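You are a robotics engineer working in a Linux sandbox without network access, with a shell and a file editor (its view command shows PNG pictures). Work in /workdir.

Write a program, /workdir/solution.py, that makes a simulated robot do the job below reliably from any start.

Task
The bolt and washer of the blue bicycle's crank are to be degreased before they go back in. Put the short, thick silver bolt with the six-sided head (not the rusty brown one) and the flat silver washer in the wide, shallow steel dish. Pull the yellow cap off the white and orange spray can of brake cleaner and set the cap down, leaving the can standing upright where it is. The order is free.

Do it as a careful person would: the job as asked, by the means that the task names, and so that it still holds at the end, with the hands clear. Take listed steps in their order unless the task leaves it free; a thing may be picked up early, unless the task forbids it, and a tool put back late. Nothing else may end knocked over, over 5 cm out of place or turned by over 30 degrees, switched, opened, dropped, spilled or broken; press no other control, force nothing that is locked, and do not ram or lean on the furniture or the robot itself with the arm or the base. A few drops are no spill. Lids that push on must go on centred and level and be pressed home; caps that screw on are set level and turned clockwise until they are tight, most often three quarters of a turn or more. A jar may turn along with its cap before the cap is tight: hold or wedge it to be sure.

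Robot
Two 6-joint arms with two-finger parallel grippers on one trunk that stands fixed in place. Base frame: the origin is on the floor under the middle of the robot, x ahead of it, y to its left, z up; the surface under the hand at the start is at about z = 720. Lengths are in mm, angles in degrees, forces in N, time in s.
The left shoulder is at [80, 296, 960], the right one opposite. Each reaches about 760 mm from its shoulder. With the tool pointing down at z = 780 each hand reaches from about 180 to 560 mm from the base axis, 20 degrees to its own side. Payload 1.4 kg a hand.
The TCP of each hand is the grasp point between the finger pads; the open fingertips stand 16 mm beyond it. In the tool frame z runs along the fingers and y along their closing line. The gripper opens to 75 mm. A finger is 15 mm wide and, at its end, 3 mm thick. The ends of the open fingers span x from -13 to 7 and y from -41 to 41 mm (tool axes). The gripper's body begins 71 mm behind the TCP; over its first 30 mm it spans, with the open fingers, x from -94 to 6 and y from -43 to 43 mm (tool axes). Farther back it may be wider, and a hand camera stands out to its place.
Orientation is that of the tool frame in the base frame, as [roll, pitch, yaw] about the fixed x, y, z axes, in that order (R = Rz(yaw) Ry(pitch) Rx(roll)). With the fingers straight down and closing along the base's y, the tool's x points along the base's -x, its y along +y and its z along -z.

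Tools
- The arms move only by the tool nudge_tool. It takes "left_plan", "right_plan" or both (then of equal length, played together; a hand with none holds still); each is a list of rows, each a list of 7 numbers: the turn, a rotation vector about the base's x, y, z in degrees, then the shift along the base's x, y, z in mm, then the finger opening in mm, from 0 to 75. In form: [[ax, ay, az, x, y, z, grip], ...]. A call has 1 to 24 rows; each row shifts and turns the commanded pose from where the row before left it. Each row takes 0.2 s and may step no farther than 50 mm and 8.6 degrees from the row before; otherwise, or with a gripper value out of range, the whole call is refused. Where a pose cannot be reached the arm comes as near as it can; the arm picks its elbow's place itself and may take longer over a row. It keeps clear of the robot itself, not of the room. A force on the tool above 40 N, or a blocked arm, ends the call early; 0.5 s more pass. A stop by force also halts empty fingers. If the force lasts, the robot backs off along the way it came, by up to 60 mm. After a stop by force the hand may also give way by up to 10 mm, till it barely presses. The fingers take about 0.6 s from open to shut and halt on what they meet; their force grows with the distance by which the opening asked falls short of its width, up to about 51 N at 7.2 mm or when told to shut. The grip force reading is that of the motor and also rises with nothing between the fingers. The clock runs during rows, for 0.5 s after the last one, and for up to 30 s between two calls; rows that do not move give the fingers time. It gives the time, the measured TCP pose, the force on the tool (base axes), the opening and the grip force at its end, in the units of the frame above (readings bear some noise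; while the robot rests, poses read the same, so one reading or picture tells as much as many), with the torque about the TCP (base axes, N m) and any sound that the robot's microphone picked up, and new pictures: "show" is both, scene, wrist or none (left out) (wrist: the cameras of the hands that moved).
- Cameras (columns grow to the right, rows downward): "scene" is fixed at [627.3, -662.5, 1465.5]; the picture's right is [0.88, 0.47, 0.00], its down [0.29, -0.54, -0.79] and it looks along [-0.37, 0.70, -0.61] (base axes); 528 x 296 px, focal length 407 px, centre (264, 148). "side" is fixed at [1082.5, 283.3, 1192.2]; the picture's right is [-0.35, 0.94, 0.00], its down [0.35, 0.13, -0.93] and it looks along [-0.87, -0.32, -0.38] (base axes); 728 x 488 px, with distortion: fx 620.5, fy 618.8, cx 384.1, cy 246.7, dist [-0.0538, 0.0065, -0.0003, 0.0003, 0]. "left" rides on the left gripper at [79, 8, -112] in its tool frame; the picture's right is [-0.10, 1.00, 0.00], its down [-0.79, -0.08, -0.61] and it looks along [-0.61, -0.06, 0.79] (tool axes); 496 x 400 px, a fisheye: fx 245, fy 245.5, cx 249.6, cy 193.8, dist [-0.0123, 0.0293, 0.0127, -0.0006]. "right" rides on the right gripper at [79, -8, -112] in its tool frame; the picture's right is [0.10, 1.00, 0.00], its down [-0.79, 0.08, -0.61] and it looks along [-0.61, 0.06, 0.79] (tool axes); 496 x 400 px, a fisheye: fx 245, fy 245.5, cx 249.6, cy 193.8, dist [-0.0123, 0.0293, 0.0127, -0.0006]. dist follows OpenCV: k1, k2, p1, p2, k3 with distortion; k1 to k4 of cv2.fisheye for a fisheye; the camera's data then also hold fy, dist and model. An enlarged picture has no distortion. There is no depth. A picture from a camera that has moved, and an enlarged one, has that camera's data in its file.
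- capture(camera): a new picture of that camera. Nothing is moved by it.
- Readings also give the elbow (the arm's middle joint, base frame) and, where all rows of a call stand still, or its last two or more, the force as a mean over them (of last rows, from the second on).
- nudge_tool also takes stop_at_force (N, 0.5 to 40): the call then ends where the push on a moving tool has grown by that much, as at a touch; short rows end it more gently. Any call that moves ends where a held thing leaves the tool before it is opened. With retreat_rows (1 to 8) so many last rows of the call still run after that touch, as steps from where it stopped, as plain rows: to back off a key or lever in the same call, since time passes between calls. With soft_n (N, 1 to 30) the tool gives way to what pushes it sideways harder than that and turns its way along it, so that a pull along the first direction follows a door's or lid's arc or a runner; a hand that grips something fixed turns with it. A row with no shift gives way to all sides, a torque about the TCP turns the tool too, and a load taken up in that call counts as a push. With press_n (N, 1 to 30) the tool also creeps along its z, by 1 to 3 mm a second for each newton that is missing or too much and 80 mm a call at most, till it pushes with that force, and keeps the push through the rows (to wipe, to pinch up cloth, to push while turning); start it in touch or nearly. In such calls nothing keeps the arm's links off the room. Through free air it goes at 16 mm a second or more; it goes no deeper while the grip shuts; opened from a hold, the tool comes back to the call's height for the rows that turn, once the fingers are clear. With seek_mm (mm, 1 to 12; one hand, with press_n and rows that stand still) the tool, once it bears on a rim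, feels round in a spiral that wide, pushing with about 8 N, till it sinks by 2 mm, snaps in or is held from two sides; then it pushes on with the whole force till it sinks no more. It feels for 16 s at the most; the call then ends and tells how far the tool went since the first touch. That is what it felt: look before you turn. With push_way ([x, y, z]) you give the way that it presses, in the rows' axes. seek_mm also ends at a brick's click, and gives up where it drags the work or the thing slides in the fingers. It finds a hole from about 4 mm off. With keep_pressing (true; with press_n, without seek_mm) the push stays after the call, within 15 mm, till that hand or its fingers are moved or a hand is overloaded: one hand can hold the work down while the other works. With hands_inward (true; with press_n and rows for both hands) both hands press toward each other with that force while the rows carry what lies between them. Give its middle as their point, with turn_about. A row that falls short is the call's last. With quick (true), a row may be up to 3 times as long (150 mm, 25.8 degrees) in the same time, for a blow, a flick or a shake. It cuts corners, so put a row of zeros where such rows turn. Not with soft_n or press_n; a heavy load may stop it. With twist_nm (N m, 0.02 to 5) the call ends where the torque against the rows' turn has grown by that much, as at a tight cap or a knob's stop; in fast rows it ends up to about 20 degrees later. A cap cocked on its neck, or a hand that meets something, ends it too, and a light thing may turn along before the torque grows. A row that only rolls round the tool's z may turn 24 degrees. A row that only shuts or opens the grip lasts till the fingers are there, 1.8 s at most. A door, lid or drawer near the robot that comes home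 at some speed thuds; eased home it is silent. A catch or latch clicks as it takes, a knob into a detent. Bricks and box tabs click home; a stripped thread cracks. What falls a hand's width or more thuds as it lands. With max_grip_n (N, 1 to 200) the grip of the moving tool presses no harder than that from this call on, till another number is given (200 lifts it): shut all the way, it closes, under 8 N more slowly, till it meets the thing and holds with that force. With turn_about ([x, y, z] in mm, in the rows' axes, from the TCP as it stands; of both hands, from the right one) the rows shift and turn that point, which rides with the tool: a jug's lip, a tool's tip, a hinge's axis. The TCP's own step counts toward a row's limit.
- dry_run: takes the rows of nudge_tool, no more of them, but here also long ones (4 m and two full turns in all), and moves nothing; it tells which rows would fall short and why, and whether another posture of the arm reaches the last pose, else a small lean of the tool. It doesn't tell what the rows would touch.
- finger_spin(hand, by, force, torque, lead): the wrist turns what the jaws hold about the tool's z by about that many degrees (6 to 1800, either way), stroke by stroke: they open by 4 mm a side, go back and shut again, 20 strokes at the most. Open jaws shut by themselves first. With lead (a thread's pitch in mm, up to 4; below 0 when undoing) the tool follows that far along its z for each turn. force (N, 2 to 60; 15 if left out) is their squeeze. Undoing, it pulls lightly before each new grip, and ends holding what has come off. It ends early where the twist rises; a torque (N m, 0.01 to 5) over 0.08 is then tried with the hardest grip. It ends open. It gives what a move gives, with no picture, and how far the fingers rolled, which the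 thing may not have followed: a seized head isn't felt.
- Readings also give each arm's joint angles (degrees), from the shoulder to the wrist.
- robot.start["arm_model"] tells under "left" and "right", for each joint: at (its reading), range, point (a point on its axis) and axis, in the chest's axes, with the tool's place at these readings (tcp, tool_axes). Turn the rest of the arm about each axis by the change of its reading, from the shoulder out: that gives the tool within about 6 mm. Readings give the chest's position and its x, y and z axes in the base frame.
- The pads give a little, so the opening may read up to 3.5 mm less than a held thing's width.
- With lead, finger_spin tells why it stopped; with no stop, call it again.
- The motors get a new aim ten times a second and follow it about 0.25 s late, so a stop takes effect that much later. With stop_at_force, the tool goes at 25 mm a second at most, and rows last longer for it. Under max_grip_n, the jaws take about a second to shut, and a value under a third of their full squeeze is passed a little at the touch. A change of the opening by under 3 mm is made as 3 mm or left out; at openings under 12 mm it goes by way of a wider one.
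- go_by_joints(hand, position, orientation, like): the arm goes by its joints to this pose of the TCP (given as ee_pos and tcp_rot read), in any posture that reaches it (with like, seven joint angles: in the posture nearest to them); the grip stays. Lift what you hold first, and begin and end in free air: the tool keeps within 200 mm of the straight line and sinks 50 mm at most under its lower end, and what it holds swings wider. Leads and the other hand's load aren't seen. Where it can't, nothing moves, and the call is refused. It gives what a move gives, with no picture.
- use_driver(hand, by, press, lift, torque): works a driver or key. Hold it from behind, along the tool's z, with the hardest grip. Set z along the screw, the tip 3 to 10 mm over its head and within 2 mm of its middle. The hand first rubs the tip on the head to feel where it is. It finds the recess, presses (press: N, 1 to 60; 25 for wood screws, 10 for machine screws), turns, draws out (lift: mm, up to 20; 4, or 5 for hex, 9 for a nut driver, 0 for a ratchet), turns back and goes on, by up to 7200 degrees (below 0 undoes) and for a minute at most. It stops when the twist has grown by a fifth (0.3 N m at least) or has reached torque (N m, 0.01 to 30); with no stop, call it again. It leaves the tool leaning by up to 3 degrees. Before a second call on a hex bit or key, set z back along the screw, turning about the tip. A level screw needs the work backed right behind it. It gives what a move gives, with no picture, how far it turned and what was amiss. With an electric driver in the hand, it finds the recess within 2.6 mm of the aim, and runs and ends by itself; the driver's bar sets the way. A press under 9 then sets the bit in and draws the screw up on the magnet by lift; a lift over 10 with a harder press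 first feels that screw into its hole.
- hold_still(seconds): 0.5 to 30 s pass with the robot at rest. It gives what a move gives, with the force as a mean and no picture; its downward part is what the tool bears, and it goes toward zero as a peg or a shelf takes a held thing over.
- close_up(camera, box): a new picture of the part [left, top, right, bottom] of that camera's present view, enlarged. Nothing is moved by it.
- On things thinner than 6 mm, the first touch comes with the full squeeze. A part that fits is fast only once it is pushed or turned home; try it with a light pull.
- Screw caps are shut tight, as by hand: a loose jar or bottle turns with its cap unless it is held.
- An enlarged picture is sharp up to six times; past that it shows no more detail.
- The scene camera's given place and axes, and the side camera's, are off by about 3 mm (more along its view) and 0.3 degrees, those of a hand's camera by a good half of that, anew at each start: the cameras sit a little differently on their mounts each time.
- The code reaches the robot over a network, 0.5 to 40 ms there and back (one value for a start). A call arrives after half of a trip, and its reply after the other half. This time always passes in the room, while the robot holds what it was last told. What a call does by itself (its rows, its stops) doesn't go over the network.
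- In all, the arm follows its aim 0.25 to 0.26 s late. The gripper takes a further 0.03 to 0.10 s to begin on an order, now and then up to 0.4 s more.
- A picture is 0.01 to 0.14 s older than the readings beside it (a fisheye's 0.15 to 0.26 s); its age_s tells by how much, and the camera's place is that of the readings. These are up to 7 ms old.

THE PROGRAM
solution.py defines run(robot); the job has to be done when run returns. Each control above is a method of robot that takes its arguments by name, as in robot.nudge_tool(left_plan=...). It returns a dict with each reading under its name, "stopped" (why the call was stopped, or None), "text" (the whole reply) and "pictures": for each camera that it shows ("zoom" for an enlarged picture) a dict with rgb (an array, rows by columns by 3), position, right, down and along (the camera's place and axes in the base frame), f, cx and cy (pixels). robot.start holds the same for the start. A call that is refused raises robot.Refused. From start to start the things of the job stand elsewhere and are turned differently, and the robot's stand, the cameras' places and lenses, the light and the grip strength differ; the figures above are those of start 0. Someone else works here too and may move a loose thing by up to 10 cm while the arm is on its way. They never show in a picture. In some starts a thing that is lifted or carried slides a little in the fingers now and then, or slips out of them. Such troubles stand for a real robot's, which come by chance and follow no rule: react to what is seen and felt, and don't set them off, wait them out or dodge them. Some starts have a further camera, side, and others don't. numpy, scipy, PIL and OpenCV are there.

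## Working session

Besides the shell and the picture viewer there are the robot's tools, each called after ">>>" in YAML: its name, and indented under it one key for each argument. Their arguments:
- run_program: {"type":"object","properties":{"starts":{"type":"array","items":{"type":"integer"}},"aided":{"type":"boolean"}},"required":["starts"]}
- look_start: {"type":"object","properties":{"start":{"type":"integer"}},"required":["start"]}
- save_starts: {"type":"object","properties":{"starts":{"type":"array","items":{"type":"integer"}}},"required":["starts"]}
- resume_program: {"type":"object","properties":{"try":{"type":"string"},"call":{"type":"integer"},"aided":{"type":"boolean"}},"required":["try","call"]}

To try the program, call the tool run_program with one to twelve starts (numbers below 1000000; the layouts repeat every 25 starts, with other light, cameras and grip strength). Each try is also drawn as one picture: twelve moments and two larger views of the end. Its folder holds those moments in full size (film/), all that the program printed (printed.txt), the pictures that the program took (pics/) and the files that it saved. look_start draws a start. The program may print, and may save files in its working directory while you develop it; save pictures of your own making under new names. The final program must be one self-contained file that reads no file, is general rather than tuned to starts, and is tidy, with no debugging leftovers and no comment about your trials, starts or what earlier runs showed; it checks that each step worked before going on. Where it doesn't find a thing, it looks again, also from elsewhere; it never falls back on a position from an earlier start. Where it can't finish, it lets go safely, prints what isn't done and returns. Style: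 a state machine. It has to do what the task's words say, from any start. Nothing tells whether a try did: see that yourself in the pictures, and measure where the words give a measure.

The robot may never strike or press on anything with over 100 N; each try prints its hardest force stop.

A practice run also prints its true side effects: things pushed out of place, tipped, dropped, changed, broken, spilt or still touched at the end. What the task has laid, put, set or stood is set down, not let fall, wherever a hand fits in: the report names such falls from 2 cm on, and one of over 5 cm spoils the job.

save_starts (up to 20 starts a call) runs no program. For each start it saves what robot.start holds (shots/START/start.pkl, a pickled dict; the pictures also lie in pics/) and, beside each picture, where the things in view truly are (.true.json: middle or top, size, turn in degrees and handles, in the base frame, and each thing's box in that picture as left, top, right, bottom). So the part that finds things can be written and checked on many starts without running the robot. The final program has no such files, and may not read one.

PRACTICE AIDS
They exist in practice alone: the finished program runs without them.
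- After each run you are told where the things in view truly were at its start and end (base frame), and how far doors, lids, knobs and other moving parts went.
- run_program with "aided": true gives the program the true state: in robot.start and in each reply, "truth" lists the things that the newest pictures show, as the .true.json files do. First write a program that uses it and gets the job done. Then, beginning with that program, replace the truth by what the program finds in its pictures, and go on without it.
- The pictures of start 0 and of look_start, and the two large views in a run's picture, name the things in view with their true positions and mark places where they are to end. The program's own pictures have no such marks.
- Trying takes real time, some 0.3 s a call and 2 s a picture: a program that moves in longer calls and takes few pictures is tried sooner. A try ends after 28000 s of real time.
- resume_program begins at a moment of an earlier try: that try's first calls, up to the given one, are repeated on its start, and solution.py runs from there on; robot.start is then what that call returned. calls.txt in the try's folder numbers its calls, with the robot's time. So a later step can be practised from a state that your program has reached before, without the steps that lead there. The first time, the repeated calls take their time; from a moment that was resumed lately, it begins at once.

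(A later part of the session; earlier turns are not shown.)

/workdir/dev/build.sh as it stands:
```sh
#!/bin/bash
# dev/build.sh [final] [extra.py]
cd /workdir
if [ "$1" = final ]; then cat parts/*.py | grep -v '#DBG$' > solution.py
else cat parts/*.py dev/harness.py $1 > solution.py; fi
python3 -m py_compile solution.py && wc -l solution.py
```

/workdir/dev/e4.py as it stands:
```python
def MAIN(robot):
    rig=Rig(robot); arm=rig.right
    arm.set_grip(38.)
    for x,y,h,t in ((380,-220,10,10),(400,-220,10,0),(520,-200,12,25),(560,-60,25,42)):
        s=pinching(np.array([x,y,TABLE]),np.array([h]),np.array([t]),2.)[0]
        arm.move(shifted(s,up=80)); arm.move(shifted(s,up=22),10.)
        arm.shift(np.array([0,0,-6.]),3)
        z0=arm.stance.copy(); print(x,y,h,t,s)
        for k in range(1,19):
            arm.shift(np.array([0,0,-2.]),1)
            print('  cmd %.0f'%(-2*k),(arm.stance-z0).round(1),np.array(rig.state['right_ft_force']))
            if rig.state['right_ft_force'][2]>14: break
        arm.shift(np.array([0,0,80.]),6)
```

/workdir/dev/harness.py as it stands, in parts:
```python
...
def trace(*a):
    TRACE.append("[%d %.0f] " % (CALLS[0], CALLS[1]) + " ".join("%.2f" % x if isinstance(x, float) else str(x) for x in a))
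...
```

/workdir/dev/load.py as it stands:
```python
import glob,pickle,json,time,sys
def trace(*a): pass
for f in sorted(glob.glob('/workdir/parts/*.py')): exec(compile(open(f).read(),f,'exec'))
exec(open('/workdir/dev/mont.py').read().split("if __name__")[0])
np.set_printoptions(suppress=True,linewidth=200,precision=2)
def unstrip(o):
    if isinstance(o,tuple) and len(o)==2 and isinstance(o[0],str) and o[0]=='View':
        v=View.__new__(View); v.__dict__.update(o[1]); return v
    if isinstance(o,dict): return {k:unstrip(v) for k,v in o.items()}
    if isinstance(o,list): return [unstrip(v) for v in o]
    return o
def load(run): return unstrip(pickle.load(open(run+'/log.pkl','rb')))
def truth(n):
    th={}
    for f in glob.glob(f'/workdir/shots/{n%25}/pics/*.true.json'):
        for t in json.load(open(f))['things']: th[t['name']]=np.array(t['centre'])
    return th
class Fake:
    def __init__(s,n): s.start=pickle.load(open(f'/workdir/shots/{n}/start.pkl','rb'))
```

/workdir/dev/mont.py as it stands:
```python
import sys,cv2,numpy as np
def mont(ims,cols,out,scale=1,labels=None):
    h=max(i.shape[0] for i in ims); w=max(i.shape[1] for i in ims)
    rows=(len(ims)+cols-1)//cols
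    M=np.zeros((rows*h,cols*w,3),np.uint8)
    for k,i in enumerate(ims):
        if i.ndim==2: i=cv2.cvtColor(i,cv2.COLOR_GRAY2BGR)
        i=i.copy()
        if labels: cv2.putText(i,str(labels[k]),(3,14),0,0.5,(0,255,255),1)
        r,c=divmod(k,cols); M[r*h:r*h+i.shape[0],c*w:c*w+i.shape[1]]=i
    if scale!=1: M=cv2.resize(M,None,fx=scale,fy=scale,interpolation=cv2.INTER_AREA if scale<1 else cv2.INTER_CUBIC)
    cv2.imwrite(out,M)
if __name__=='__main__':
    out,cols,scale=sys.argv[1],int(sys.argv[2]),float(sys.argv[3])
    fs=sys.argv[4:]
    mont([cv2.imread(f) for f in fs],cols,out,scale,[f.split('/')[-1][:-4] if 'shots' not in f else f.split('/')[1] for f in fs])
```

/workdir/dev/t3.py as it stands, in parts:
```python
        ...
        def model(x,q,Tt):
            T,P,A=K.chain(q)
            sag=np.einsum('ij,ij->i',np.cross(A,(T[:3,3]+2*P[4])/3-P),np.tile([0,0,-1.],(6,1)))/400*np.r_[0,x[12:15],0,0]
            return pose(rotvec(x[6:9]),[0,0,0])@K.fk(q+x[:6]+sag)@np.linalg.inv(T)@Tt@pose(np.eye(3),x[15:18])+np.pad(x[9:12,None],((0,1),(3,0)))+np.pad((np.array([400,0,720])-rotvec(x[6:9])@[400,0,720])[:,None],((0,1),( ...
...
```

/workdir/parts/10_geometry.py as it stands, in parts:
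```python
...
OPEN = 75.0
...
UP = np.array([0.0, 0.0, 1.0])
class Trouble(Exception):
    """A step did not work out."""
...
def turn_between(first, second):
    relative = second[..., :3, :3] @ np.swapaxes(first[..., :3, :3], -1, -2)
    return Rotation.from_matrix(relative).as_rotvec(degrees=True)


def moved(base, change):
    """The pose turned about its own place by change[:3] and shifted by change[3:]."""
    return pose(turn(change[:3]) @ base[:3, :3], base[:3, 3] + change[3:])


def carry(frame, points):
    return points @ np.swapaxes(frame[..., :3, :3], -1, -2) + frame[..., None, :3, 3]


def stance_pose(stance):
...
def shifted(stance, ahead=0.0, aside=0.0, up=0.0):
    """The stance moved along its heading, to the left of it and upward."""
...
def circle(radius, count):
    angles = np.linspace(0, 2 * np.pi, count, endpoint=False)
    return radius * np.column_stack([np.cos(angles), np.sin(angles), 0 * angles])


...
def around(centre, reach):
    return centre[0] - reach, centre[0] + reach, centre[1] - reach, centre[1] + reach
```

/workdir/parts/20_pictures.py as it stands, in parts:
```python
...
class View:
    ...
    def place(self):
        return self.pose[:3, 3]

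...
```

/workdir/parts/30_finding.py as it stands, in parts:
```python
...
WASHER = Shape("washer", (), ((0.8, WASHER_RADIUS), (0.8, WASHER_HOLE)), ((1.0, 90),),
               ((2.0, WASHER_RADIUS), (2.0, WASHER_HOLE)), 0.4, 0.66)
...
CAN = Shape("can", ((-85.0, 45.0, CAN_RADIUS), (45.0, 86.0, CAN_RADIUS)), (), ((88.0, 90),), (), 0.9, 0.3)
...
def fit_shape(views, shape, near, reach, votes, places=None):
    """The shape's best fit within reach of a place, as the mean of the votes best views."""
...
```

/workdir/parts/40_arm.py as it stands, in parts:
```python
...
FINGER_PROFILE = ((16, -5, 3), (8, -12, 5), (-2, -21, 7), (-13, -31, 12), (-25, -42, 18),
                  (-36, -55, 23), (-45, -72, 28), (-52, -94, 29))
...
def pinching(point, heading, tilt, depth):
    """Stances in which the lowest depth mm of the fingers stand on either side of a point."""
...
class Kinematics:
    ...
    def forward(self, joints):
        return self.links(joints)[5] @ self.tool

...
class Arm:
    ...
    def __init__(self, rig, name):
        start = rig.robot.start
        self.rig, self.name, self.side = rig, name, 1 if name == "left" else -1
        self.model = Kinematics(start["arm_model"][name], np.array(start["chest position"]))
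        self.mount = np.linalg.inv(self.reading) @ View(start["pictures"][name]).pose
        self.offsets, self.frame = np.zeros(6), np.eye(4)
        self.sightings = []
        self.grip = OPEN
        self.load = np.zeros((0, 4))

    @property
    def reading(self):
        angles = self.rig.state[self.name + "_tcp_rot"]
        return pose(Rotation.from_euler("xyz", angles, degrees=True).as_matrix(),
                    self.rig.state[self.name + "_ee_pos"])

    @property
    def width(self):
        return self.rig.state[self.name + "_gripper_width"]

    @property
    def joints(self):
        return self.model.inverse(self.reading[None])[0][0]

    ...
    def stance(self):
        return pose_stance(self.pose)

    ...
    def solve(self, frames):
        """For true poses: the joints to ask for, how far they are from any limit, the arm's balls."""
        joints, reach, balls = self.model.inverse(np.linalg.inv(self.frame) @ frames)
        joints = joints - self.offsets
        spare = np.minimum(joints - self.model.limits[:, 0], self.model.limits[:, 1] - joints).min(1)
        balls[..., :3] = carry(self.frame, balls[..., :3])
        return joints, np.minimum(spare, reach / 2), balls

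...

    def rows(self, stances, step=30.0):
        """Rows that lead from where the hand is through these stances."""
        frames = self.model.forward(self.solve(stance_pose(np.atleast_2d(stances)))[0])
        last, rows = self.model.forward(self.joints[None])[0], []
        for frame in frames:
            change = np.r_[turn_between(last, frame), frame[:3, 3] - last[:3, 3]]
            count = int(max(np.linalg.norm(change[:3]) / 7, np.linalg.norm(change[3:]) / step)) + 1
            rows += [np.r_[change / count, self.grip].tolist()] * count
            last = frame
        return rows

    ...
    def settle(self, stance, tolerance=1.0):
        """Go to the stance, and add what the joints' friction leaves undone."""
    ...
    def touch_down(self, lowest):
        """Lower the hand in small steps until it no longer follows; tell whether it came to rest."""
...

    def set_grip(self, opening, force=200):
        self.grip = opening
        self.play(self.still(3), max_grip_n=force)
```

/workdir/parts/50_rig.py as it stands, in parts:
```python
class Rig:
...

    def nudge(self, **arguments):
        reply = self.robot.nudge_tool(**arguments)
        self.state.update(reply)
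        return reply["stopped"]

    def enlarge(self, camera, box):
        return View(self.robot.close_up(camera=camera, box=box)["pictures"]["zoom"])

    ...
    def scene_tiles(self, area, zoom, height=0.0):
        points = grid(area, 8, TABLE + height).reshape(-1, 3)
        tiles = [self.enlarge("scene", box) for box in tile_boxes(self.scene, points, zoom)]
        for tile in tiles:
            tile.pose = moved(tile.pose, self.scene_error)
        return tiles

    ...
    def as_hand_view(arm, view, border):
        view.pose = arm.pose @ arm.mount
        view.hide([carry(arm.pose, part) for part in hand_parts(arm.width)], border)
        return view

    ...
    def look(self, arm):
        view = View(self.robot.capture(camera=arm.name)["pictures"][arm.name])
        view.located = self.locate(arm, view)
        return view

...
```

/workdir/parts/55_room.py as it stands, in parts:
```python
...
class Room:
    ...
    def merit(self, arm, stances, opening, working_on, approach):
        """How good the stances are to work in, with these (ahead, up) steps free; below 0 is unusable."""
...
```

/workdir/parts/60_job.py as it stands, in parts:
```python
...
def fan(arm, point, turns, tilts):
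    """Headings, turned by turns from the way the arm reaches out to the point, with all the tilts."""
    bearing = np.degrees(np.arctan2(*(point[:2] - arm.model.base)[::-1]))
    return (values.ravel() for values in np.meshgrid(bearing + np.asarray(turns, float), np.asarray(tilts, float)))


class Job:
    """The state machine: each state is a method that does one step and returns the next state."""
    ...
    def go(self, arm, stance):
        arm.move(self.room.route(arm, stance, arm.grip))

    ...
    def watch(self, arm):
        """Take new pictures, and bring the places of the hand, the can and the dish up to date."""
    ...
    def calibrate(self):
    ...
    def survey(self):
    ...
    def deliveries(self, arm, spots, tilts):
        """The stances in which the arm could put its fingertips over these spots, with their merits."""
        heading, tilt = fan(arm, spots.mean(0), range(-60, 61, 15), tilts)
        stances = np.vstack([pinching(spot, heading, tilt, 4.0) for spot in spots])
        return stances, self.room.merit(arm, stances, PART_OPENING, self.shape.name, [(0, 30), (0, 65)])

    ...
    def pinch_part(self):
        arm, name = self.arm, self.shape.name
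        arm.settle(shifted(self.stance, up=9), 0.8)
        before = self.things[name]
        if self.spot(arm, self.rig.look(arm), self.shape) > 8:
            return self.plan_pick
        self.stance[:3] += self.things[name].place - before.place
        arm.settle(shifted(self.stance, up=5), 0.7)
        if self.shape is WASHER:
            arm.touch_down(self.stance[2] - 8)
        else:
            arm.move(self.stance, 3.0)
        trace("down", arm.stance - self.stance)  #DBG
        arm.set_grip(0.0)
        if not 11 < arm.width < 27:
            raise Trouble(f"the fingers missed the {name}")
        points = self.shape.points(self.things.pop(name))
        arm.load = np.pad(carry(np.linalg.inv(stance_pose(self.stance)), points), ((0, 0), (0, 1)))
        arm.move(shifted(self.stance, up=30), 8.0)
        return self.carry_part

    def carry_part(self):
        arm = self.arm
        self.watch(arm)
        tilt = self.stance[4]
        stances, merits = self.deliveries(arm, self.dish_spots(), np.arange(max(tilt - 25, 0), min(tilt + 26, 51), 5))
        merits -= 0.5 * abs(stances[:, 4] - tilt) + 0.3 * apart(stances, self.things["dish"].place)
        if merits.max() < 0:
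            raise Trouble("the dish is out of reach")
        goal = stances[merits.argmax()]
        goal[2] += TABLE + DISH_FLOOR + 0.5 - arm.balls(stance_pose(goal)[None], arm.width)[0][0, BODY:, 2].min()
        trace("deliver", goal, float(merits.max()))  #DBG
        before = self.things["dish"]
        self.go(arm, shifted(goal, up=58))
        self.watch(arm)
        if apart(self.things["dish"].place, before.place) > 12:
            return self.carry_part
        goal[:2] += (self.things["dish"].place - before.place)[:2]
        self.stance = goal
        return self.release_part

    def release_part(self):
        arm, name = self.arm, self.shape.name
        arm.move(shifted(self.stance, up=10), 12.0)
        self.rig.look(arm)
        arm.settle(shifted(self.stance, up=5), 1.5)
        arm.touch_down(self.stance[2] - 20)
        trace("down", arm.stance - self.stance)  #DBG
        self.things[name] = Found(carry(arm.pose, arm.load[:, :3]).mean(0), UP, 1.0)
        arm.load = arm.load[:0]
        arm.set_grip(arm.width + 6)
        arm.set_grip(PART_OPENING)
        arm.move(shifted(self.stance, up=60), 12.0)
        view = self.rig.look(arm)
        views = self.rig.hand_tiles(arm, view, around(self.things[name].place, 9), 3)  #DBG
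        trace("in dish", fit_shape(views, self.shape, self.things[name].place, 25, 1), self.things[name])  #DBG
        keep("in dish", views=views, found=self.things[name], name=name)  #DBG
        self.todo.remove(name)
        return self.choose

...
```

>>> run_program:
  starts: [0]

```text
start 0: the program ran to its end; ended at 65 s after 86 calls; force stops 0; side effects: none; picture: runs/009_start0/film.png
truly, at the start (base frame, mm): crank bolt middle [431.0, -80.0, 732.0], turned -37.0 degrees; parts dish middle [476.0, 260.0, 741.0], turned -91.0 degrees; 22 mm washer middle [327.0, 11.0, 721.0], turned -163.0 degrees; brake cleaner can middle [448.0, 107.0, 801.0], turned -168.0 degrees; lid middle [448.0, 107.0, 873.0], turned -168.0 degrees; open tin middle [330.0, -490.0, 757.0], turned -90.0 degrees; pedal middle [413.0, -641.0, 730.0], turned -10.0 degrees; pedal platform middle [410.0, -654.0, 730.0], turned to 0.0 degrees (shut 0.0, open 360.0)
truly, at the end (base frame, mm): crank bolt middle [431.0, -80.0, 732.0], turned -37.0 degrees; parts dish middle [476.0, 260.0, 741.0], turned -91.0 degrees; 22 mm washer middle [327.0, 11.0, 721.0], turned -163.0 degrees; brake cleaner can middle [448.0, 107.0, 801.0], turned -168.0 degrees; lid middle [448.0, 107.0, 873.0], turned -168.0 degrees; open tin middle [330.0, -490.0, 757.0], turned -90.0 degrees; pedal middle [413.0, -641.0, 730.0], turned -10.0 degrees; pedal platform middle [410.0, -654.0, 730.0], turned to 0.0 degrees (shut 0.0, open 360.0); pliers handle middle [677.0, -164.0, 725.0], turned to 0.0 degrees (shut 0.0, open 28.0); screwdriver middle [708.0, 211.0, 728.0], turned -152.0 degrees; black pliers middle [675.0, -175.0, 725.0], turned 10.0 degrees; steel pin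 middle [729.0, 51.0, 723.0], turned -177.0 degrees; pliers handle middle [668.0, -220.0, 726.0], turned to 0.0 degrees (shut 0.0, open 28.0); red pliers middle [673.0, -242.0, 726.0], turned 2.0 degrees; 13 mm spanner middle [641.0, -290.0, 723.0], turned -177.0 degrees
truly, parts that move: pedal platform turns from 0 (shut) to 360 (open) degrees: 0 at the start, 0 to 0 on the way, 0 at the end; pliers handle turns from 0 (shut) to 28 (open) degrees: 0 at the start, 0 to 0 on the way, 0 at the end; pliers handle turns from 0 (shut) to 28 (open) degrees: 0 at the start, 0 to 0 on the way, 0 at the end; pliers handle turns from 0 (shut) to 28 (open) degrees: 0 at the start, 0 to 0 on the way, 0 at the end
Traceback (most recent call last):
  File "solution.py", line 1256, in run
    MAIN(Spy(robot))
    ~~~~^^^^^^^^^^^^
  File "solution.py", line 1216, in run
    Job(robot).run()
    ~~~~~~~~~~~~~~^^
  File "solution.py", line 993, in run
    state = state()
  File "solution.py", line 1165, in pinch_part
    raise Trouble(f"the fingers missed the {name}")
<run_path>.Trouble: the fingers missed the washer

calls 86, robot time 65, real 110, cpu 25
```

```bash
cd /workdir; grep -v search runs/009_start0/trace.txt | cut -c1-200 | tail -42; ls runs/009_start0 runs/009_start0/pics | tail -20
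```

```text
[62 42] option right 224.80 [325.46  12.64 736.89  49.67  10.  ] -inf
[62 42] STATE approach_part
[63 44]    nudge left 3 [296.9 393.8 983.6] F [-0.9 -0.3 -1.5] w 37.80 g 0.00 
[63 44] route left 18 0 [[293.0, 397.0, 983.0, 0.0, 5.0], [325.0, 13.0, 867.0, -47.0, 10.0]]
[64 48]    nudge left 19 [331.2  19.6 871.9] F [ 0.6 -0.7  0.6] w 37.80 g 0.00 
[65 48] locate left True [329.61  17.69 870.08] [ 2.28  1.02 -2.28] [ 0.27 -0.34  0.25]
[66 48] track can <[445.3 106.8 808. ] fit 0.71> 2
[66 48] track dish <[474. 262. 762.] fit 0.45> 2
[67 48] spot washer <[325.6  11.6 721. ] fit 0.95> 1
[67 48] route left 18 0 [[330.0, 18.0, 870.0, -47.0, 11.0], [325.0, 12.0, 769.0, -47.0, 10.0]]
[68 51]    nudge left 6 [328.3  11.4 775.1] F [ 0.7 -0.1  1. ] w 37.80 g 0.30 
[69 51] locate left True [327.62  10.3  773.8 ] [-1.09  0.59  0.77] [-0.   -0.03 -0.04]
[70 51] track can <[445.  108.3 808. ] fit 0.71> 2
[70 51] track dish <[474. 262. 762.] fit 0.46> 2
[71 51] spot washer <[325.6  11.6 721. ] fit 0.94> 1
[71 51] STATE pinch_part
[71 51] settle left [ 2.16 -1.45 27.92] [-0.03 -0.45 -0.49]
[72 52]    nudge left 4 [325.3  13.2 745. ] F [-0.8  0.9  1.6] w 37.80 g 0.00 
[72 52] settle left [-0.23  0.52 -2.24] [-0.05 -0.31 -0.  ]
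[73 53]    nudge left 2 [324.   15.3 743.7] F [-4.8  2.7  1.4] w 37.80 g 0.10 
[73 53] settle left [-1.49  2.64 -3.65] [ 0.54  0.38 -0.  ]
[74 54]    nudge left 2 [325.1  12.3 745.7] F [-2.3  2.8 -0.7] w 37.80 g 0.10 
[74 54] settle left [-0.44 -0.38 -1.63] [ 0.12  0.39 -0.06]
[75 55]    nudge left 2 [325.8  11.5 745.5] F [ 1.7 -1.7 -1.9] w 37.80 g 0.00 
[75 55] settle left [ 0.26 -1.19 -1.77] [-0.11  0.04 -0.05]
[76 56]    nudge left 2 [325.4  12.7 745.3] F [ 3.4 -3.4 -1.9] w 37.80 g 0.10 
[77 56] locate left True [324.07  11.66 743.49] [-1.25 -0.12 -0.42] [ 0.13  0.12 -0.14]
[78 56] spot washer <[325.6  11.6 721. ] fit 0.93> 1
[78 56] settle left [-1.38 -0.1   1.6 ] [ 0.1   0.23 -0.19]
[79 58]    nudge left 2 [325.6  12.8 744.4] F [ 2.8 -2.  -1.5] w 37.80 g 0.10 
[79 58] settle left [-1.17  0.01  0.72] [0.08 0.09 0.12]
[80 58]    nudge left 2 [326.4  13.6 744.4] F [ 1.  -2.5 -1.1] w 37.80 g 0.00 
[80 58] settle left [-0.35  0.82  0.74] [0.08 0.09 0.22]
[81 59]    nudge left 2 [326.2  13.4 744.3] F [0.2 0.5 0.6] w 37.80 g 0.00 
[81 59] settle left [-0.56  0.61  0.63] [0.08 0.09 0.12]
[82 60]    nudge left 2 [326.   12.1 744.3] F [-1.6  0.2  0. ] w 37.80 g 0.10 
[82 60] settle left [-0.77 -0.7   0.64] [ 0.01 -0.12 -0.06]
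[83 61]    nudge left 2 [327.8  12.7 744.1] F [-2.   2.4  0.6] w 37.80 g 0.10 
[84 62]    nudge left 2 [329.2  10.9 744. ] F [-0.2 -0.6  0.9] w 37.80 g 0.10 
[85 63]    nudge left 2 [329.8  10.  743.5] F [-0.3 -0.1  3.2] w 37.80 g 0.20 
[85 63] down [ 3.04 -2.8   4.99  0.    1.08]
[86 65]    nudge left 3 [330.    9.9 743.5] F [ 0.5 -0.6  2.1] w 0.00 g 39.50 
062_zoom.json
062_zoom.png
063_scene.json
063_scene.png
070_left.json
070_left.png
071_scene.json
071_scene.png
072_zoom.json
072_zoom.png
074_left.json
074_left.png
075_scene.json
075_scene.png
076_zoom.json
076_zoom.png
083_left.json
083_left.png
084_zoom.json
084_zoom.png
```

```bash
cd /workdir; python3 - <<'E'
p='/workdir/parts/40_arm.py'; s=open(p).read()
a=s.index("    def rows(self"); b=s.index("    def set_grip(self")
s=s[:a]+'''    def rows(self, frames, step=30.0):
        """Rows that lead from where the hand is through these true poses."""
        last, rows = self.model.forward(self.joints[None])[0], []
        for frame in self.model.forward(self.solve(frames)[0]):
            change = np.r_[turn_between(last, frame), frame[:3, 3] - last[:3, 3]]
            count = int(max(np.linalg.norm(change[:3]) / 7, np.linalg.norm(change[3:]) / step)) + 1
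            rows += [np.r_[change / count, self.grip].tolist()] * count
            last = frame
        return rows

    def still(self, count):
        return [[0.0] * 6 + [float(self.grip)]] * count

    def play(self, rows, **options):
        for first in range(0, len(rows), 24):
            stopped = self.rig.nudge(**{self.name + "_plan": rows[first:first + 24]}, **options)
            if stopped:
                raise Trouble(f"the {self.name} hand was stopped: {stopped}")

    def move(self, stances, step=30.0):
        self.play(self.rows(stance_pose(np.atleast_2d(stances)), step) + self.still(1))

    def creep(self, stance, way=-UP, beyond=0.0):
        """Close in on the stance along a way, or pass it by beyond; tell whether the hand met something.

        The steps never turn back, so the joints' friction stays on one side, and each of them
        takes up a part of the error across the way.
        """
        goal, distances = stance_pose(stance), []
        for _ in range(40):
            here = self.pose
            error, twist = goal[:3, 3] - here[:3, 3], turn_between(here, goal)
            distances.append(error @ way)
            trace("creep", self.name, error, twist)  #DBG
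            if distances[-1] + beyond < 0.8:
                return False
            if len(distances) > 3 and distances[-4] - distances[-1] < 1.2:
                return True
            ahead = min(np.clip(distances[-1] / 3, 2.5, 8.0), max(distances[-1] + beyond, 1.5))
            across = error - distances[-1] * way
            change = np.r_[0.5 * twist * (abs(twist) > 0.8), ahead * way + 0.6 * across]
            self.play(self.rows(moved(here, change)[None], 5.0) + self.still(1))
        raise Trouble(f"the {self.name} hand does not get to its place")

'''+s[b:]
open(p,'w').write(s)
p='/workdir/parts/60_job.py'; s=open(p).read()
s=s.replace("arm.settle(shifted(self.stance, up=9), 0.8)","arm.creep(shifted(self.stance, up=12))")
s=s.replace('''        arm.settle(shifted(self.stance, up=5), 0.7)
        if self.shape is WASHER:
            arm.touch_down(self.stance[2] - 8)
        else:
            arm.move(self.stance, 3.0)
''','''        arm.creep(self.stance, beyond=8.0 if self.shape is WASHER else 0.0)
''')
s=s.replace('''        arm.move(shifted(self.stance, up=10), 12.0)
        self.rig.look(arm)
        arm.settle(shifted(self.stance, up=5), 1.5)
        arm.touch_down(self.stance[2] - 20)
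''','''        arm.creep(self.stance, beyond=15.0)
''')
s=s.replace("self.go(arm, shifted(goal, up=58))","self.go(arm, shifted(goal, up=45))").replace("[(0, 30), (0, 65)]","[(0, 25), (0, 50)]")
open(p,'w').write(s)
E
dev/build.sh
```

```text
1250 solution.py
```

>>> run_program:
  starts: [0]

```text
start 0: the program ran to its end; ended at 71 s after 97 calls; force stops 0; side effects: washer is still touched; picture: runs/010_start0/film.png
truly, at the start (base frame, mm): crank bolt middle [431.0, -80.0, 732.0], turned -37.0 degrees; parts dish middle [476.0, 260.0, 741.0], turned -91.0 degrees; 22 mm washer middle [327.0, 11.0, 721.0], turned -163.0 degrees; brake cleaner can middle [448.0, 107.0, 801.0], turned -168.0 degrees; lid middle [448.0, 107.0, 873.0], turned -168.0 degrees; open tin middle [330.0, -490.0, 757.0], turned -90.0 degrees; pedal middle [413.0, -641.0, 730.0], turned -10.0 degrees; pedal platform middle [410.0, -654.0, 730.0], turned to 0.0 degrees (shut 0.0, open 360.0)
truly, at the end (base frame, mm): crank bolt middle [431.0, -80.0, 732.0], turned -37.0 degrees; parts dish middle [476.0, 260.0, 741.0], turned -91.0 degrees; 22 mm washer middle [328.0, 7.0, 737.0], turned -169.0 degrees; brake cleaner can middle [448.0, 107.0, 801.0], turned -168.0 degrees; lid middle [448.0, 107.0, 873.0], turned -168.0 degrees; open tin middle [330.0, -490.0, 757.0], turned -90.0 degrees; pedal middle [413.0, -641.0, 730.0], turned -10.0 degrees; pedal platform middle [410.0, -654.0, 730.0], turned to 0.0 degrees (shut 0.0, open 360.0); pliers handle middle [677.0, -164.0, 725.0], turned to 0.0 degrees (shut 0.0, open 28.0); screwdriver middle [708.0, 211.0, 728.0], turned -152.0 degrees; black pliers middle [675.0, -175.0, 725.0], turned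 10.0 degrees; steel pin middle [729.0, 51.0, 723.0], turned -177.0 degrees; pliers handle middle [668.0, -220.0, 726.0], turned to 0.0 degrees (shut 0.0, open 28.0); red pliers middle [673.0, -242.0, 726.0], turned 2.0 degrees; 13 mm spanner middle [641.0, -290.0, 723.0], turned -177.0 degrees
truly, parts that move: pedal platform turns from 0 (shut) to 360 (open) degrees: 0 at the start, 0 to 0 on the way, 0 at the end; pliers handle turns from 0 (shut) to 28 (open) degrees: 0 at the start, 0 to 0 on the way, 0 at the end; pliers handle turns from 0 (shut) to 28 (open) degrees: 0 at the start, 0 to 0 on the way, 0 at the end; pliers handle turns from 0 (shut) to 28 (open) degrees: 0 at the start, 0 to 0 on the way, 0 at the end
Traceback (most recent call last):
  File "solution.py", line 1244, in run
    MAIN(Spy(robot))
    ~~~~^^^^^^^^^^^^
  File "solution.py", line 1204, in run
    Job(robot).run()
    ~~~~~~~~~~~~~~^^
  File "solution.py", line 988, in run
    state = state()
  File "solution.py", line 1167, in carry_part
    merits -= 0.5 * abs(stances[:, 4] - tilt) + 0.3 * apart(stances, self.things["dish"].place)
                                                      ~~~~~^^^^^^^^^^^^^^^^^^^^^^^^^^^^^^^^^^^^
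  File "solution.py", line 964, in apart
    return np.linalg.norm((first - second)[..., :2], axis=-1)
                           ~~~~~~^~~~~~~~
ValueError: operands could not be broadcast together with shapes (1152,5) (3,) 

calls 97, robot time 71, real 133, cpu 31
```

```bash
cd /workdir; sed -n '/STATE pinch/,$p' runs/010_start0/trace.txt | grep -v "nudge left 2 \|nudge left 3 .*g 0" | cut -c1-200 | head -120
```

```text
[79 56] STATE pinch_part
[79 56] creep left [ -3.45   2.04 -24.54] [0.15 0.62 0.3 ]
[80 57] creep left [ -1.88   0.4  -14.59] [0.15 0.62 0.3 ]
[81 58] creep left [-1.72  0.18 -8.37] [0.08 0.55 0.3 ]
[82 59] creep left [-0.55  0.48 -6.85] [0.07 0.55 0.5 ]
[83 60] creep left [ 0.59  0.38 -3.82] [0.07 0.55 0.6 ]
[84 61] creep left [ 1.   -0.44 -0.4 ] [-0.    0.48  0.6 ]
[85 61] locate left True [323.22  12.52 750.15] [-1.23  0.32  0.87] [-0.07  0.09 -0.08]
[86 61] spot washer <[325.2  11.6 721. ] fit 0.92> 1
[86 61] creep left [  1.83  -0.76 -13.27] [0.07 0.39 0.68]
[87 62] creep left [ 1.93 -1.08 -7.95] [-0.07  0.26  0.58]
[88 63] creep left [ 1.87 -1.9  -5.34] [-0.22  0.12  0.58]
[89 64] creep left [ 2.1  -1.71 -1.41] [-0.44 -0.08  0.57]
[90 65] creep left [ 1.68 -1.01 -0.22] [-0.44 -0.08  0.57]
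[91 66] creep left [ 1.28 -1.11 -0.2 ] [-0.66 -0.29  0.57]
[92 67] creep left [ 0.86 -1.72  0.3 ] [-0.73 -0.35  0.47]
[93 68] creep left [ 1.27 -1.21  0.24] [-1.03 -0.63  0.56]
[93 68] down [-1.27  1.21 -0.24 -0.57 -1.18]
[94 69]    nudge left 3 [325.8  11.6 737.3] F [-3.3  2.9  6.4] w 17.90 g 51.20 
[95 71]    nudge left 5 [328.7   9.4 753.7] F [ 1.4 -2.5 -0.5] w 17.90 g 50.90 
[95 71] STATE carry_part
[96 71] locate left True [325.95   7.58 752.24] [-1.2  -1.42 -0.76] [ 0.26  0.04 -0.17]
[97 71] track can <[445.1 107.6 808. ] fit 0.71> 2
[97 71] track dish <[474. 263. 762.] fit 0.45> 2
```

```bash
cd /workdir; python3 - <<'E'
p='/workdir/parts/40_arm.py'; s=open(p).read()
a=s.index("    def rows(self"); b=s.index("    def creep(self")
s=s[:a]+'''    def rows(self, frames, start, step):
        """Rows that lead from a pose, given as the readings do, through these true poses."""
        rows = []
        for frame in self.model.forward(self.solve(frames)[0]):
            change = np.r_[turn_between(start, frame), frame[:3, 3] - start[:3, 3]]
            count = int(max(np.linalg.norm(change[:3]) / 7, np.linalg.norm(change[3:]) / step)) + 1
            rows += [np.r_[change / count, self.grip].tolist()] * count
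            start = frame
        return rows

    def still(self, count):
        return [[0.0] * 6 + [float(self.grip)]] * count

    def play(self, rows, **options):
        for first in range(0, len(rows), 24):
            self.rig.nudge({self: rows[first:first + 24]}, **options)

    def move(self, stances, step=30.0):
        self.play(self.rows(stance_pose(np.atleast_2d(stances)), self.aim, step) + self.still(1))

'''+s[b:]
s=s.replace("self.play(self.rows(moved(here, change)[None], 5.0) + self.still(1))","self.play(self.rows(moved(here, change)[None], self.modelled, 5.0) + self.still(1))")
s=s.replace('''    @property
    def pose(self):''','''    @property
    def modelled(self):
        return self.model.forward(self.joints[None])[0]

    @property
    def pose(self):''')
s=s.replace("        self.grip = OPEN\n","        self.aim, self.grip = self.modelled, OPEN\n")
open(p,'w').write(s)
p='/workdir/parts/50_rig.py'; s=open(p).read()
a=s.index("    def nudge(self"); b=s.index("    def enlarge(self")
s=s[:a]+'''    def nudge(self, plans, **options):
        """Play rows for one arm or both, and keep track of the poses that they command."""
        reply = self.robot.nudge_tool(**{arm.name + "_plan": rows for arm, rows in plans.items()}, **options)
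        self.state.update(reply)
        for arm, rows in plans.items():
            for row in rows:
                arm.aim = moved(arm.aim, np.array(row[:6]))
            if reply["stopped"]:
                arm.aim = arm.modelled
        if reply["stopped"]:
            raise Trouble(f"a move was stopped: {reply['stopped']}")

'''+s[b:]
open(p,'w').write(s)
p='/workdir/parts/60_job.py'; s=open(p).read()
s=s.replace("np.linalg.norm((first - second)[..., :2], axis=-1)","np.linalg.norm(first[..., :2] - second[..., :2], axis=-1)")
open(p,'w').write(s)
E
cat > dev/t11.py <<'E'
exec(open('dev/load.py').read())
from scipy.spatial import cKDTree, ConvexHull
def dense(opening):
    P=[]
    prof=np.array(FINGER_PROFILE)[::-1].T
    for z in np.arange(-52,16.1,4):
        l,t=np.interp(z,prof[0],prof[1]),np.interp(z,prof[0],prof[2])
        for x in np.linspace(l,7,int((7-l)/4)+2):
            for y in (0,t): P+=[(x,s*(opening/2+y),z,0) for s in(-1,1)]
    P+=[(x,y,z,0) for x in np.linspace(-94,7,21) for y in np.linspace(-45,45,19) for z in (-55,-82)]
    return np.array(P)
def gap(A,B):
    return cKDTree(A).query(B)[0].min()
H=dense(66.); Pp=dense(75.)
for ht,hz,back in ((80,822,4),(86,822,4),(80,815,4),(86,822,8),(92,828,4)):
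  print('holder',ht,hz,back)
  A=carry(stance_pose(shifted((0,0,hz,0,ht),ahead=-back)),H[:,:3])
  for pt in (0,20,35,50,65,80):
    row=[]
    for dh in (180,160,140,120,100,80,60):
        s=pinching(np.array([0,0,858.]),np.array([dh]),np.array([pt]),22.)[0]
        row.append(gap(A,carry(stance_pose(s),Pp[:,:3])))
    print('  puller tilt',pt,np.round(row),s.round()[:3], 'palm-cap', np.round(gap(carry(stance_pose(s),Pp[Pp[:,2]<-54,:3]),np.vstack([circle(r,60)+(0,0,z) for r,z in [(33,z) for z in range(800,890,4)]+[(r,896) for r in range(0,31,5)]]))))
E
python3 dev/t11.py
```

```text
holder 80 822 4
  puller tilt 0 [2. 1. 0. 1. 1. 1. 1.] [ -2.  -3. 874.] palm-cap 33.0
  puller tilt 20 [6. 1. 1. 1. 0. 1. 1.] [ -2.  -4. 875.] palm-cap 29.0
  puller tilt 35 [10.  1.  1.  1.  1.  1.  0.] [ -3.  -5. 875.] palm-cap 24.0
  puller tilt 50 [10.  1.  1.  0.  1.  1.  1.] [ -3.  -5. 873.] palm-cap 22.0
  puller tilt 65 [8. 1. 1. 1. 1. 0. 0.] [ -3.  -6. 871.] palm-cap 23.0
  puller tilt 80 [6. 1. 1. 1. 0. 1. 0.] [ -3.  -6. 867.] palm-cap 26.0
holder 86 822 4
  puller tilt 0 [2. 1. 1. 1. 1. 1. 1.] [ -2.  -3. 874.] palm-cap 33.0
  puller tilt 20 [13.  4.  0.  1.  1.  1.  1.] [ -2.  -4. 875.] palm-cap 29.0
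  puller tilt 35 [13.  4.  1.  1.  1.  1.  1.] [ -3.  -5. 875.] palm-cap 24.0
  puller tilt 50 [12.  4.  1.  2.  1.  1.  1.] [ -3.  -5. 873.] palm-cap 22.0
  puller tilt 65 [10.  1.  1.  1.  1.  1.  1.] [ -3.  -6. 871.] palm-cap 23.0
  puller tilt 80 [9. 1. 2. 1. 0. 1. 1.] [ -3.  -6. 867.] palm-cap 26.0
holder 80 815 4
  puller tilt 0 [1. 1. 0. 1. 0. 1. 1.] [ -2.  -3. 874.] palm-cap 33.0
  puller tilt 20 [10.  2.  1.  1.  1.  1.  1.] [ -2.  -4. 875.] palm-cap 29.0
  puller tilt 35 [14.  3.  1.  0.  2.  1.  0.] [ -3.  -5. 875.] palm-cap 24.0
  puller tilt 50 [14.  3.  1.  1.  1.  0.  1.] [ -3.  -5. 873.] palm-cap 22.0
  puller tilt 65 [12.  2.  2.  1.  1.  1.  0.] [ -3.  -6. 871.] palm-cap 23.0
  puller tilt 80 [10.  1.  1.  1.  1.  1.  1.] [ -3.  -6. 867.] palm-cap 26.0
holder 86 822 8
  puller tilt 0 [2. 1. 1. 1. 1. 1. 1.] [ -2.  -3. 874.] palm-cap 33.0
  puller tilt 20 [16.  6.  1.  1.  0.  1.  1.] [ -2.  -4. 875.] palm-cap 29.0
  puller tilt 35 [16.  6.  1.  2.  0.  1.  1.] [ -3.  -5. 875.] palm-cap 24.0
  puller tilt 50 [15.  6.  1.  2.  1.  1.  1.] [ -3.  -5. 873.] palm-cap 22.0
  puller tilt 65 [13.  4.  1.  1.  1.  1.  1.] [ -3.  -6. 871.] palm-cap 23.0
  puller tilt 80 [11.  2.  2.  1.  1.  1.  0.] [ -3.  -6. 867.] palm-cap 26.0
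holder 92 828 4
  puller tilt 0 [2. 1. 1. 1. 1. 0. 2.] [ -2.  -3. 874.] palm-cap 33.0
  puller tilt 20 [11.  3.  2.  2.  1.  1.  1.] [ -2.  -4. 875.] palm-cap 29.0
  puller tilt 35 [12.  4.  1.  2.  1.  1.  2.] [ -3.  -5. 875.] palm-cap 24.0
  puller tilt 50 [10.  3.  1.  1.  1.  1.  1.] [ -3.  -5. 873.] palm-cap 22.0
  puller tilt 65 [8. 1. 1. 1. 1. 1. 1.] [ -3.  -6. 871.] palm-cap 23.0
  puller tilt 80 [6. 1. 2. 0. 2. 0. 0.] [ -3.  -6. 867.] palm-cap 26.0
```

```bash
cd /workdir; cat > dev/e5.py <<'E'

def MAIN(robot):
    job=Job(robot); job.calibrate(); job.survey(); rig=job.rig; room=job.room
    print(rig.left.model.limits.tolist(), abs(rig.left.model.upper), abs(rig.left.model.fore), rig.left.model.shoulder, rig.left.model.wrist_length, rig.left.model.wrist)
    arm=rig.right; can=job.things['can']
    h,t=fan(arm,can.place,range(-30,31,10),range(0,70,5))
    S=pinching(np.r_[can.place[:2],860.],h,t,22.)
    m=room.merit(arm,S,75.,'can',[(0,50)])-0.2*t; s=S[m.argmax()]; print(s,m.max())
    job.go(arm,shifted(s,up=60)); v=job.watch(arm)
    z=rig.as_hand_view(arm,rig.enlarge(arm.name,[124,80,372,328]),5)
    f=fit_shape([v],CAN,can.place,12,1); print(f, fit_shape([z],CAN,can.place,12,1))
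    s[:2]+=(f.place-can.place)[:2]
    arm.creep(s); arm.set_grip(0.)
    def rep(k): print(k,(arm.stance-s).round(1),np.array(rig.state['right_ft_force']),arm.width,rig.state['right_grasp_force'],rig.state['truth'] and [(t['name'][:5],t['centre'],t.get('tilt')) for t in rig.state['truth'] if t['name'] in('lid','brake cleaner can')])
    for k in range(8):
        rig.nudge({arm:[[0,0,0,0,0,3.,0]]+arm.still(1)},show='scene' if k%2 else 'none'); rep(k)
    rig.scene_tiles(around(can.place,40),3,100)
    for k in range(4):
        rig.nudge({arm:[[0,0,0,0,0,-6.,0]]+arm.still(1)}); rep(k)
    arm.set_grip(75.); arm.move(shifted(s,up=60))
E
dev/build.sh dev/e5.py
```

```text
1279 solution.py
```

>>> run_program:
  starts: [4]
  aided: true

```text
start 4: the program ran to its end; ended at 85 s after 102 calls; force stops 0; side effects: none; picture: runs/011_start4/film.png
truly, at the start (base frame, mm): crank bolt middle [379.0, -169.0, 732.0], turned 58.0 degrees; parts dish middle [465.0, 194.0, 741.0], turned -90.0 degrees; 22 mm washer middle [309.0, 74.0, 721.0], turned 132.0 degrees; brake cleaner can middle [523.0, 36.0, 801.0], turned -4.0 degrees; open tin middle [280.0, -540.0, 757.0], turned -90.0 degrees; lid middle [523.0, 36.0, 873.0], turned -4.0 degrees; pedal middle [363.0, -691.0, 730.0], turned -10.0 degrees; pedal platform middle [360.0, -704.0, 730.0], turned to 0.0 degrees (shut 0.0, open 360.0); 13 mm spanner middle [591.0, -340.0, 723.0], turned -177.0 degrees; screwdriver middle [658.0, 161.0, 728.0], turned -152.0 degrees
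truly, at the end (base frame, mm): crank bolt middle [379.0, -169.0, 732.0], turned 58.0 degrees; parts dish middle [465.0, 194.0, 741.0], turned -90.0 degrees; 22 mm washer middle [309.0, 74.0, 721.0], turned 132.0 degrees; brake cleaner can middle [517.0, 32.0, 801.0], turned -4.0 degrees; lid middle [517.0, 32.0, 873.0], turned -4.0 degrees; screwdriver middle [658.0, 161.0, 728.0], turned -152.0 degrees; steel pin middle [679.0, 1.0, 723.0], turned -177.0 degrees; 10 mm spanner middle [730.0, 78.0, 723.0], turned 152.0 degrees; crank dust cap middle [742.0, 34.0, 724.0], turned -90.0 degrees; crank dust cap middle [750.0, 100.0, 724.0], turned -90.0 degrees; pliers handle middle [627.0, -214.0, 725.0], turned to 0.0 degrees (shut 0.0, open 28.0); socket wrench middle [753.0, -72.0, 730.0], turned -168.0 degrees; black pliers middle [625.0, -225.0, 725.0], turned 10.0 degrees; rusty bolt middle [813.0, 51.0, 726.0], turned -90.0 degrees; pliers handle middle [618.0, -270.0, 726.0], turned to 0.0 degrees (shut 0.0, open 28.0); steel pipe middle [797.0, -134.0, 732.0], turned -157.0 degrees
truly, parts that move: pedal platform turns from 0 (shut) to 360 (open) degrees: 0 at the start, 0 to 0 on the way, 0 at the end; pliers handle turns from 0 (shut) to 28 (open) degrees: 0 at the start, 0 to 0 on the way, 0 at the end; pliers handle turns from 0 (shut) to 28 (open) degrees: 0 at the start, 0 to 0 on the way, 0 at the end; pliers handle turns from 0 (shut) to 28 (open) degrees: 0 at the start, 0 to 0 on the way, 0 at the end
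[[-148.0, 173.0], [-88.0, 118.0], [2.0, 175.0], [-88.0, 88.0], [2.0, 178.0], [-118.0, 118.0]] 264.04033119603264 252.23011207503058 (19.990379732393592+960.1j) 73.94639663511634 [[ -43.93   -0.01 -166.28]]
[521.14  33.67 876.83  35.88  35.  ] 157.9333618997455
<[525.3  35.7 808. ] fit 0.72> <[525.6  36.9 808. ] fit 0.00>
0 [-0.9 -0.3 -0.5 -0.2  0. ] [-1.6 -1.7  0.5] 64.8 59.0 [('brake', [523.0, 36.0, 801.0], 0), ('lid', [523.0, 36.0, 873.0], 0)]
1 [-1.2 -0.5 -0.3 -0.2 -0.1] [-6.4 -3.7 -3. ] 64.8 58.3 [('brake', [523.0, 36.0, 801.0], 0), ('lid', [523.0, 36.0, 873.0], 0)]
2 [-1.8 -0.9 -0.  -0.1 -0.4] [-6.5 -5.5 -2.4] 64.8 58.7 [('brake', [522.0, 35.0, 801.0], 0), ('lid', [522.0, 35.0, 873.0], 0)]
3 [-2.7 -1.6  0.4 -0.1 -0.9] [-5.3 -4.3 -3.2] 64.8 59.0 [('brake', [520.0, 34.0, 801.0], 1), ('lid', [521.0, 35.0, 873.0], 1)]
4 [-4.4 -2.9  1.1 -0.1 -1.4] [-5.4 -3.7 -3.3] 64.8 59.2 [('brake', [518.0, 32.0, 802.0], 1), ('lid', [519.0, 33.0, 874.0], 1)]
5 [-5.6 -3.9  1.4 -0.1 -2. ] [-6.2 -4.2 -2.8] 64.8 59.2 [('brake', [516.0, 31.0, 802.0], 2), ('lid', [518.0, 32.0, 874.0], 2)]
6 [-7.5 -5.2  1.8 -0.1 -2.6] [-5.8 -4.  -2.9] 64.8 59.1 [('brake', [513.0, 29.0, 802.0], 3), ('lid', [516.0, 31.0, 874.0], 3)]
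7 [-9.5 -6.3  2.7 -0.1 -3.3] [-4.5 -3.6 -2.8] 64.8 58.7 [('brake', [510.0, 27.0, 803.0], 3), ('lid', [514.0, 30.0, 875.0], 3)]
0 [-8.6 -5.6  2.2 -0.1 -3. ] [-3.3 -2.2 -1.6] 64.8 59.1 [('brake', [512.0, 28.0, 803.0], 3), ('lid', [515.0, 30.0, 875.0], 3)]
1 [-6.9 -4.2  1.5 -0.1 -2.4] [2.2 1.3 1.3] 64.8 58.5 [('brake', [514.0, 30.0, 802.0], 2), ('lid', [517.0, 32.0, 874.0], 2)]
2 [-4.  -2.2  1.  -0.1 -1.5] [4.3 3.6 3.7] 64.8 58.7 [('brake', [518.0, 32.0, 802.0], 2), ('lid', [519.0, 34.0, 874.0], 1)]
3 [-3.8 -1.8  0.6 -0.1 -1.3] [6.1 3.9 4.9] 64.8 59.0 [('brake', [518.0, 33.0, 801.0], 1), ('lid', [519.0, 34.0, 874.0], 1)]
calls 102, robot time 85, real 123, cpu 33
```

```bash
cd /workdir; cat runs/011*/printed.txt | cut -c1-220
```

```text
[[-148.0, 173.0], [-88.0, 118.0], [2.0, 175.0], [-88.0, 88.0], [2.0, 178.0], [-118.0, 118.0]] 264.04033119603264 252.23011207503058 (19.990379732393592+960.1j) 73.94639663511634 [[ -43.93   -0.01 -166.28]]
[521.14  33.67 876.83  35.88  35.  ] 157.9333618997455
<[525.3  35.7 808. ] fit 0.72> <[525.6  36.9 808. ] fit 0.00>
0 [-0.9 -0.3 -0.5 -0.2  0. ] [-1.6 -1.7  0.5] 64.8 59.0 [('brake', [523.0, 36.0, 801.0], 0), ('lid', [523.0, 36.0, 873.0], 0)]
1 [-1.2 -0.5 -0.3 -0.2 -0.1] [-6.4 -3.7 -3. ] 64.8 58.3 [('brake', [523.0, 36.0, 801.0], 0), ('lid', [523.0, 36.0, 873.0], 0)]
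2 [-1.8 -0.9 -0.  -0.1 -0.4] [-6.5 -5.5 -2.4] 64.8 58.7 [('brake', [522.0, 35.0, 801.0], 0), ('lid', [522.0, 35.0, 873.0], 0)]
3 [-2.7 -1.6  0.4 -0.1 -0.9] [-5.3 -4.3 -3.2] 64.8 59.0 [('brake', [520.0, 34.0, 801.0], 1), ('lid', [521.0, 35.0, 873.0], 1)]
4 [-4.4 -2.9  1.1 -0.1 -1.4] [-5.4 -3.7 -3.3] 64.8 59.2 [('brake', [518.0, 32.0, 802.0], 1), ('lid', [519.0, 33.0, 874.0], 1)]
5 [-5.6 -3.9  1.4 -0.1 -2. ] [-6.2 -4.2 -2.8] 64.8 59.2 [('brake', [516.0, 31.0, 802.0], 2), ('lid', [518.0, 32.0, 874.0], 2)]
6 [-7.5 -5.2  1.8 -0.1 -2.6] [-5.8 -4.  -2.9] 64.8 59.1 [('brake', [513.0, 29.0, 802.0], 3), ('lid', [516.0, 31.0, 874.0], 3)]
7 [-9.5 -6.3  2.7 -0.1 -3.3] [-4.5 -3.6 -2.8] 64.8 58.7 [('brake', [510.0, 27.0, 803.0], 3), ('lid', [514.0, 30.0, 875.0], 3)]
0 [-8.6 -5.6  2.2 -0.1 -3. ] [-3.3 -2.2 -1.6] 64.8 59.1 [('brake', [512.0, 28.0, 803.0], 3), ('lid', [515.0, 30.0, 875.0], 3)]
1 [-6.9 -4.2  1.5 -0.1 -2.4] [2.2 1.3 1.3] 64.8 58.5 [('brake', [514.0, 30.0, 802.0], 2), ('lid', [517.0, 32.0, 874.0], 2)]
2 [-4.  -2.2  1.  -0.1 -1.5] [4.3 3.6 3.7] 64.8 58.7 [('brake', [518.0, 32.0, 802.0], 2), ('lid', [519.0, 34.0, 874.0], 1)]
3 [-3.8 -1.8  0.6 -0.1 -1.3] [6.1 3.9 4.9] 64.8 59.0 [('brake', [518.0, 33.0, 801.0], 1), ('lid', [519.0, 34.0, 874.0], 1)]
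calls 102, robot time 85, real 123, cpu 33
```

```bash
cd /workdir; ls runs/011_start4/pics | grep png | tail -12; cd runs/011_start4/pics; python3 /workdir/dev/mont.py /workdir/v/a.png 2 1.3 $(ls *.png | grep -v scene | tail -4)
```

```text
070_zoom.png
071_zoom.png
072_zoom.png
073_scene.png
079_right.png
080_scene.png
081_zoom.png
097_scene.png
099_scene.png
101_scene.png
103_scene.png
104_zoom.png
```

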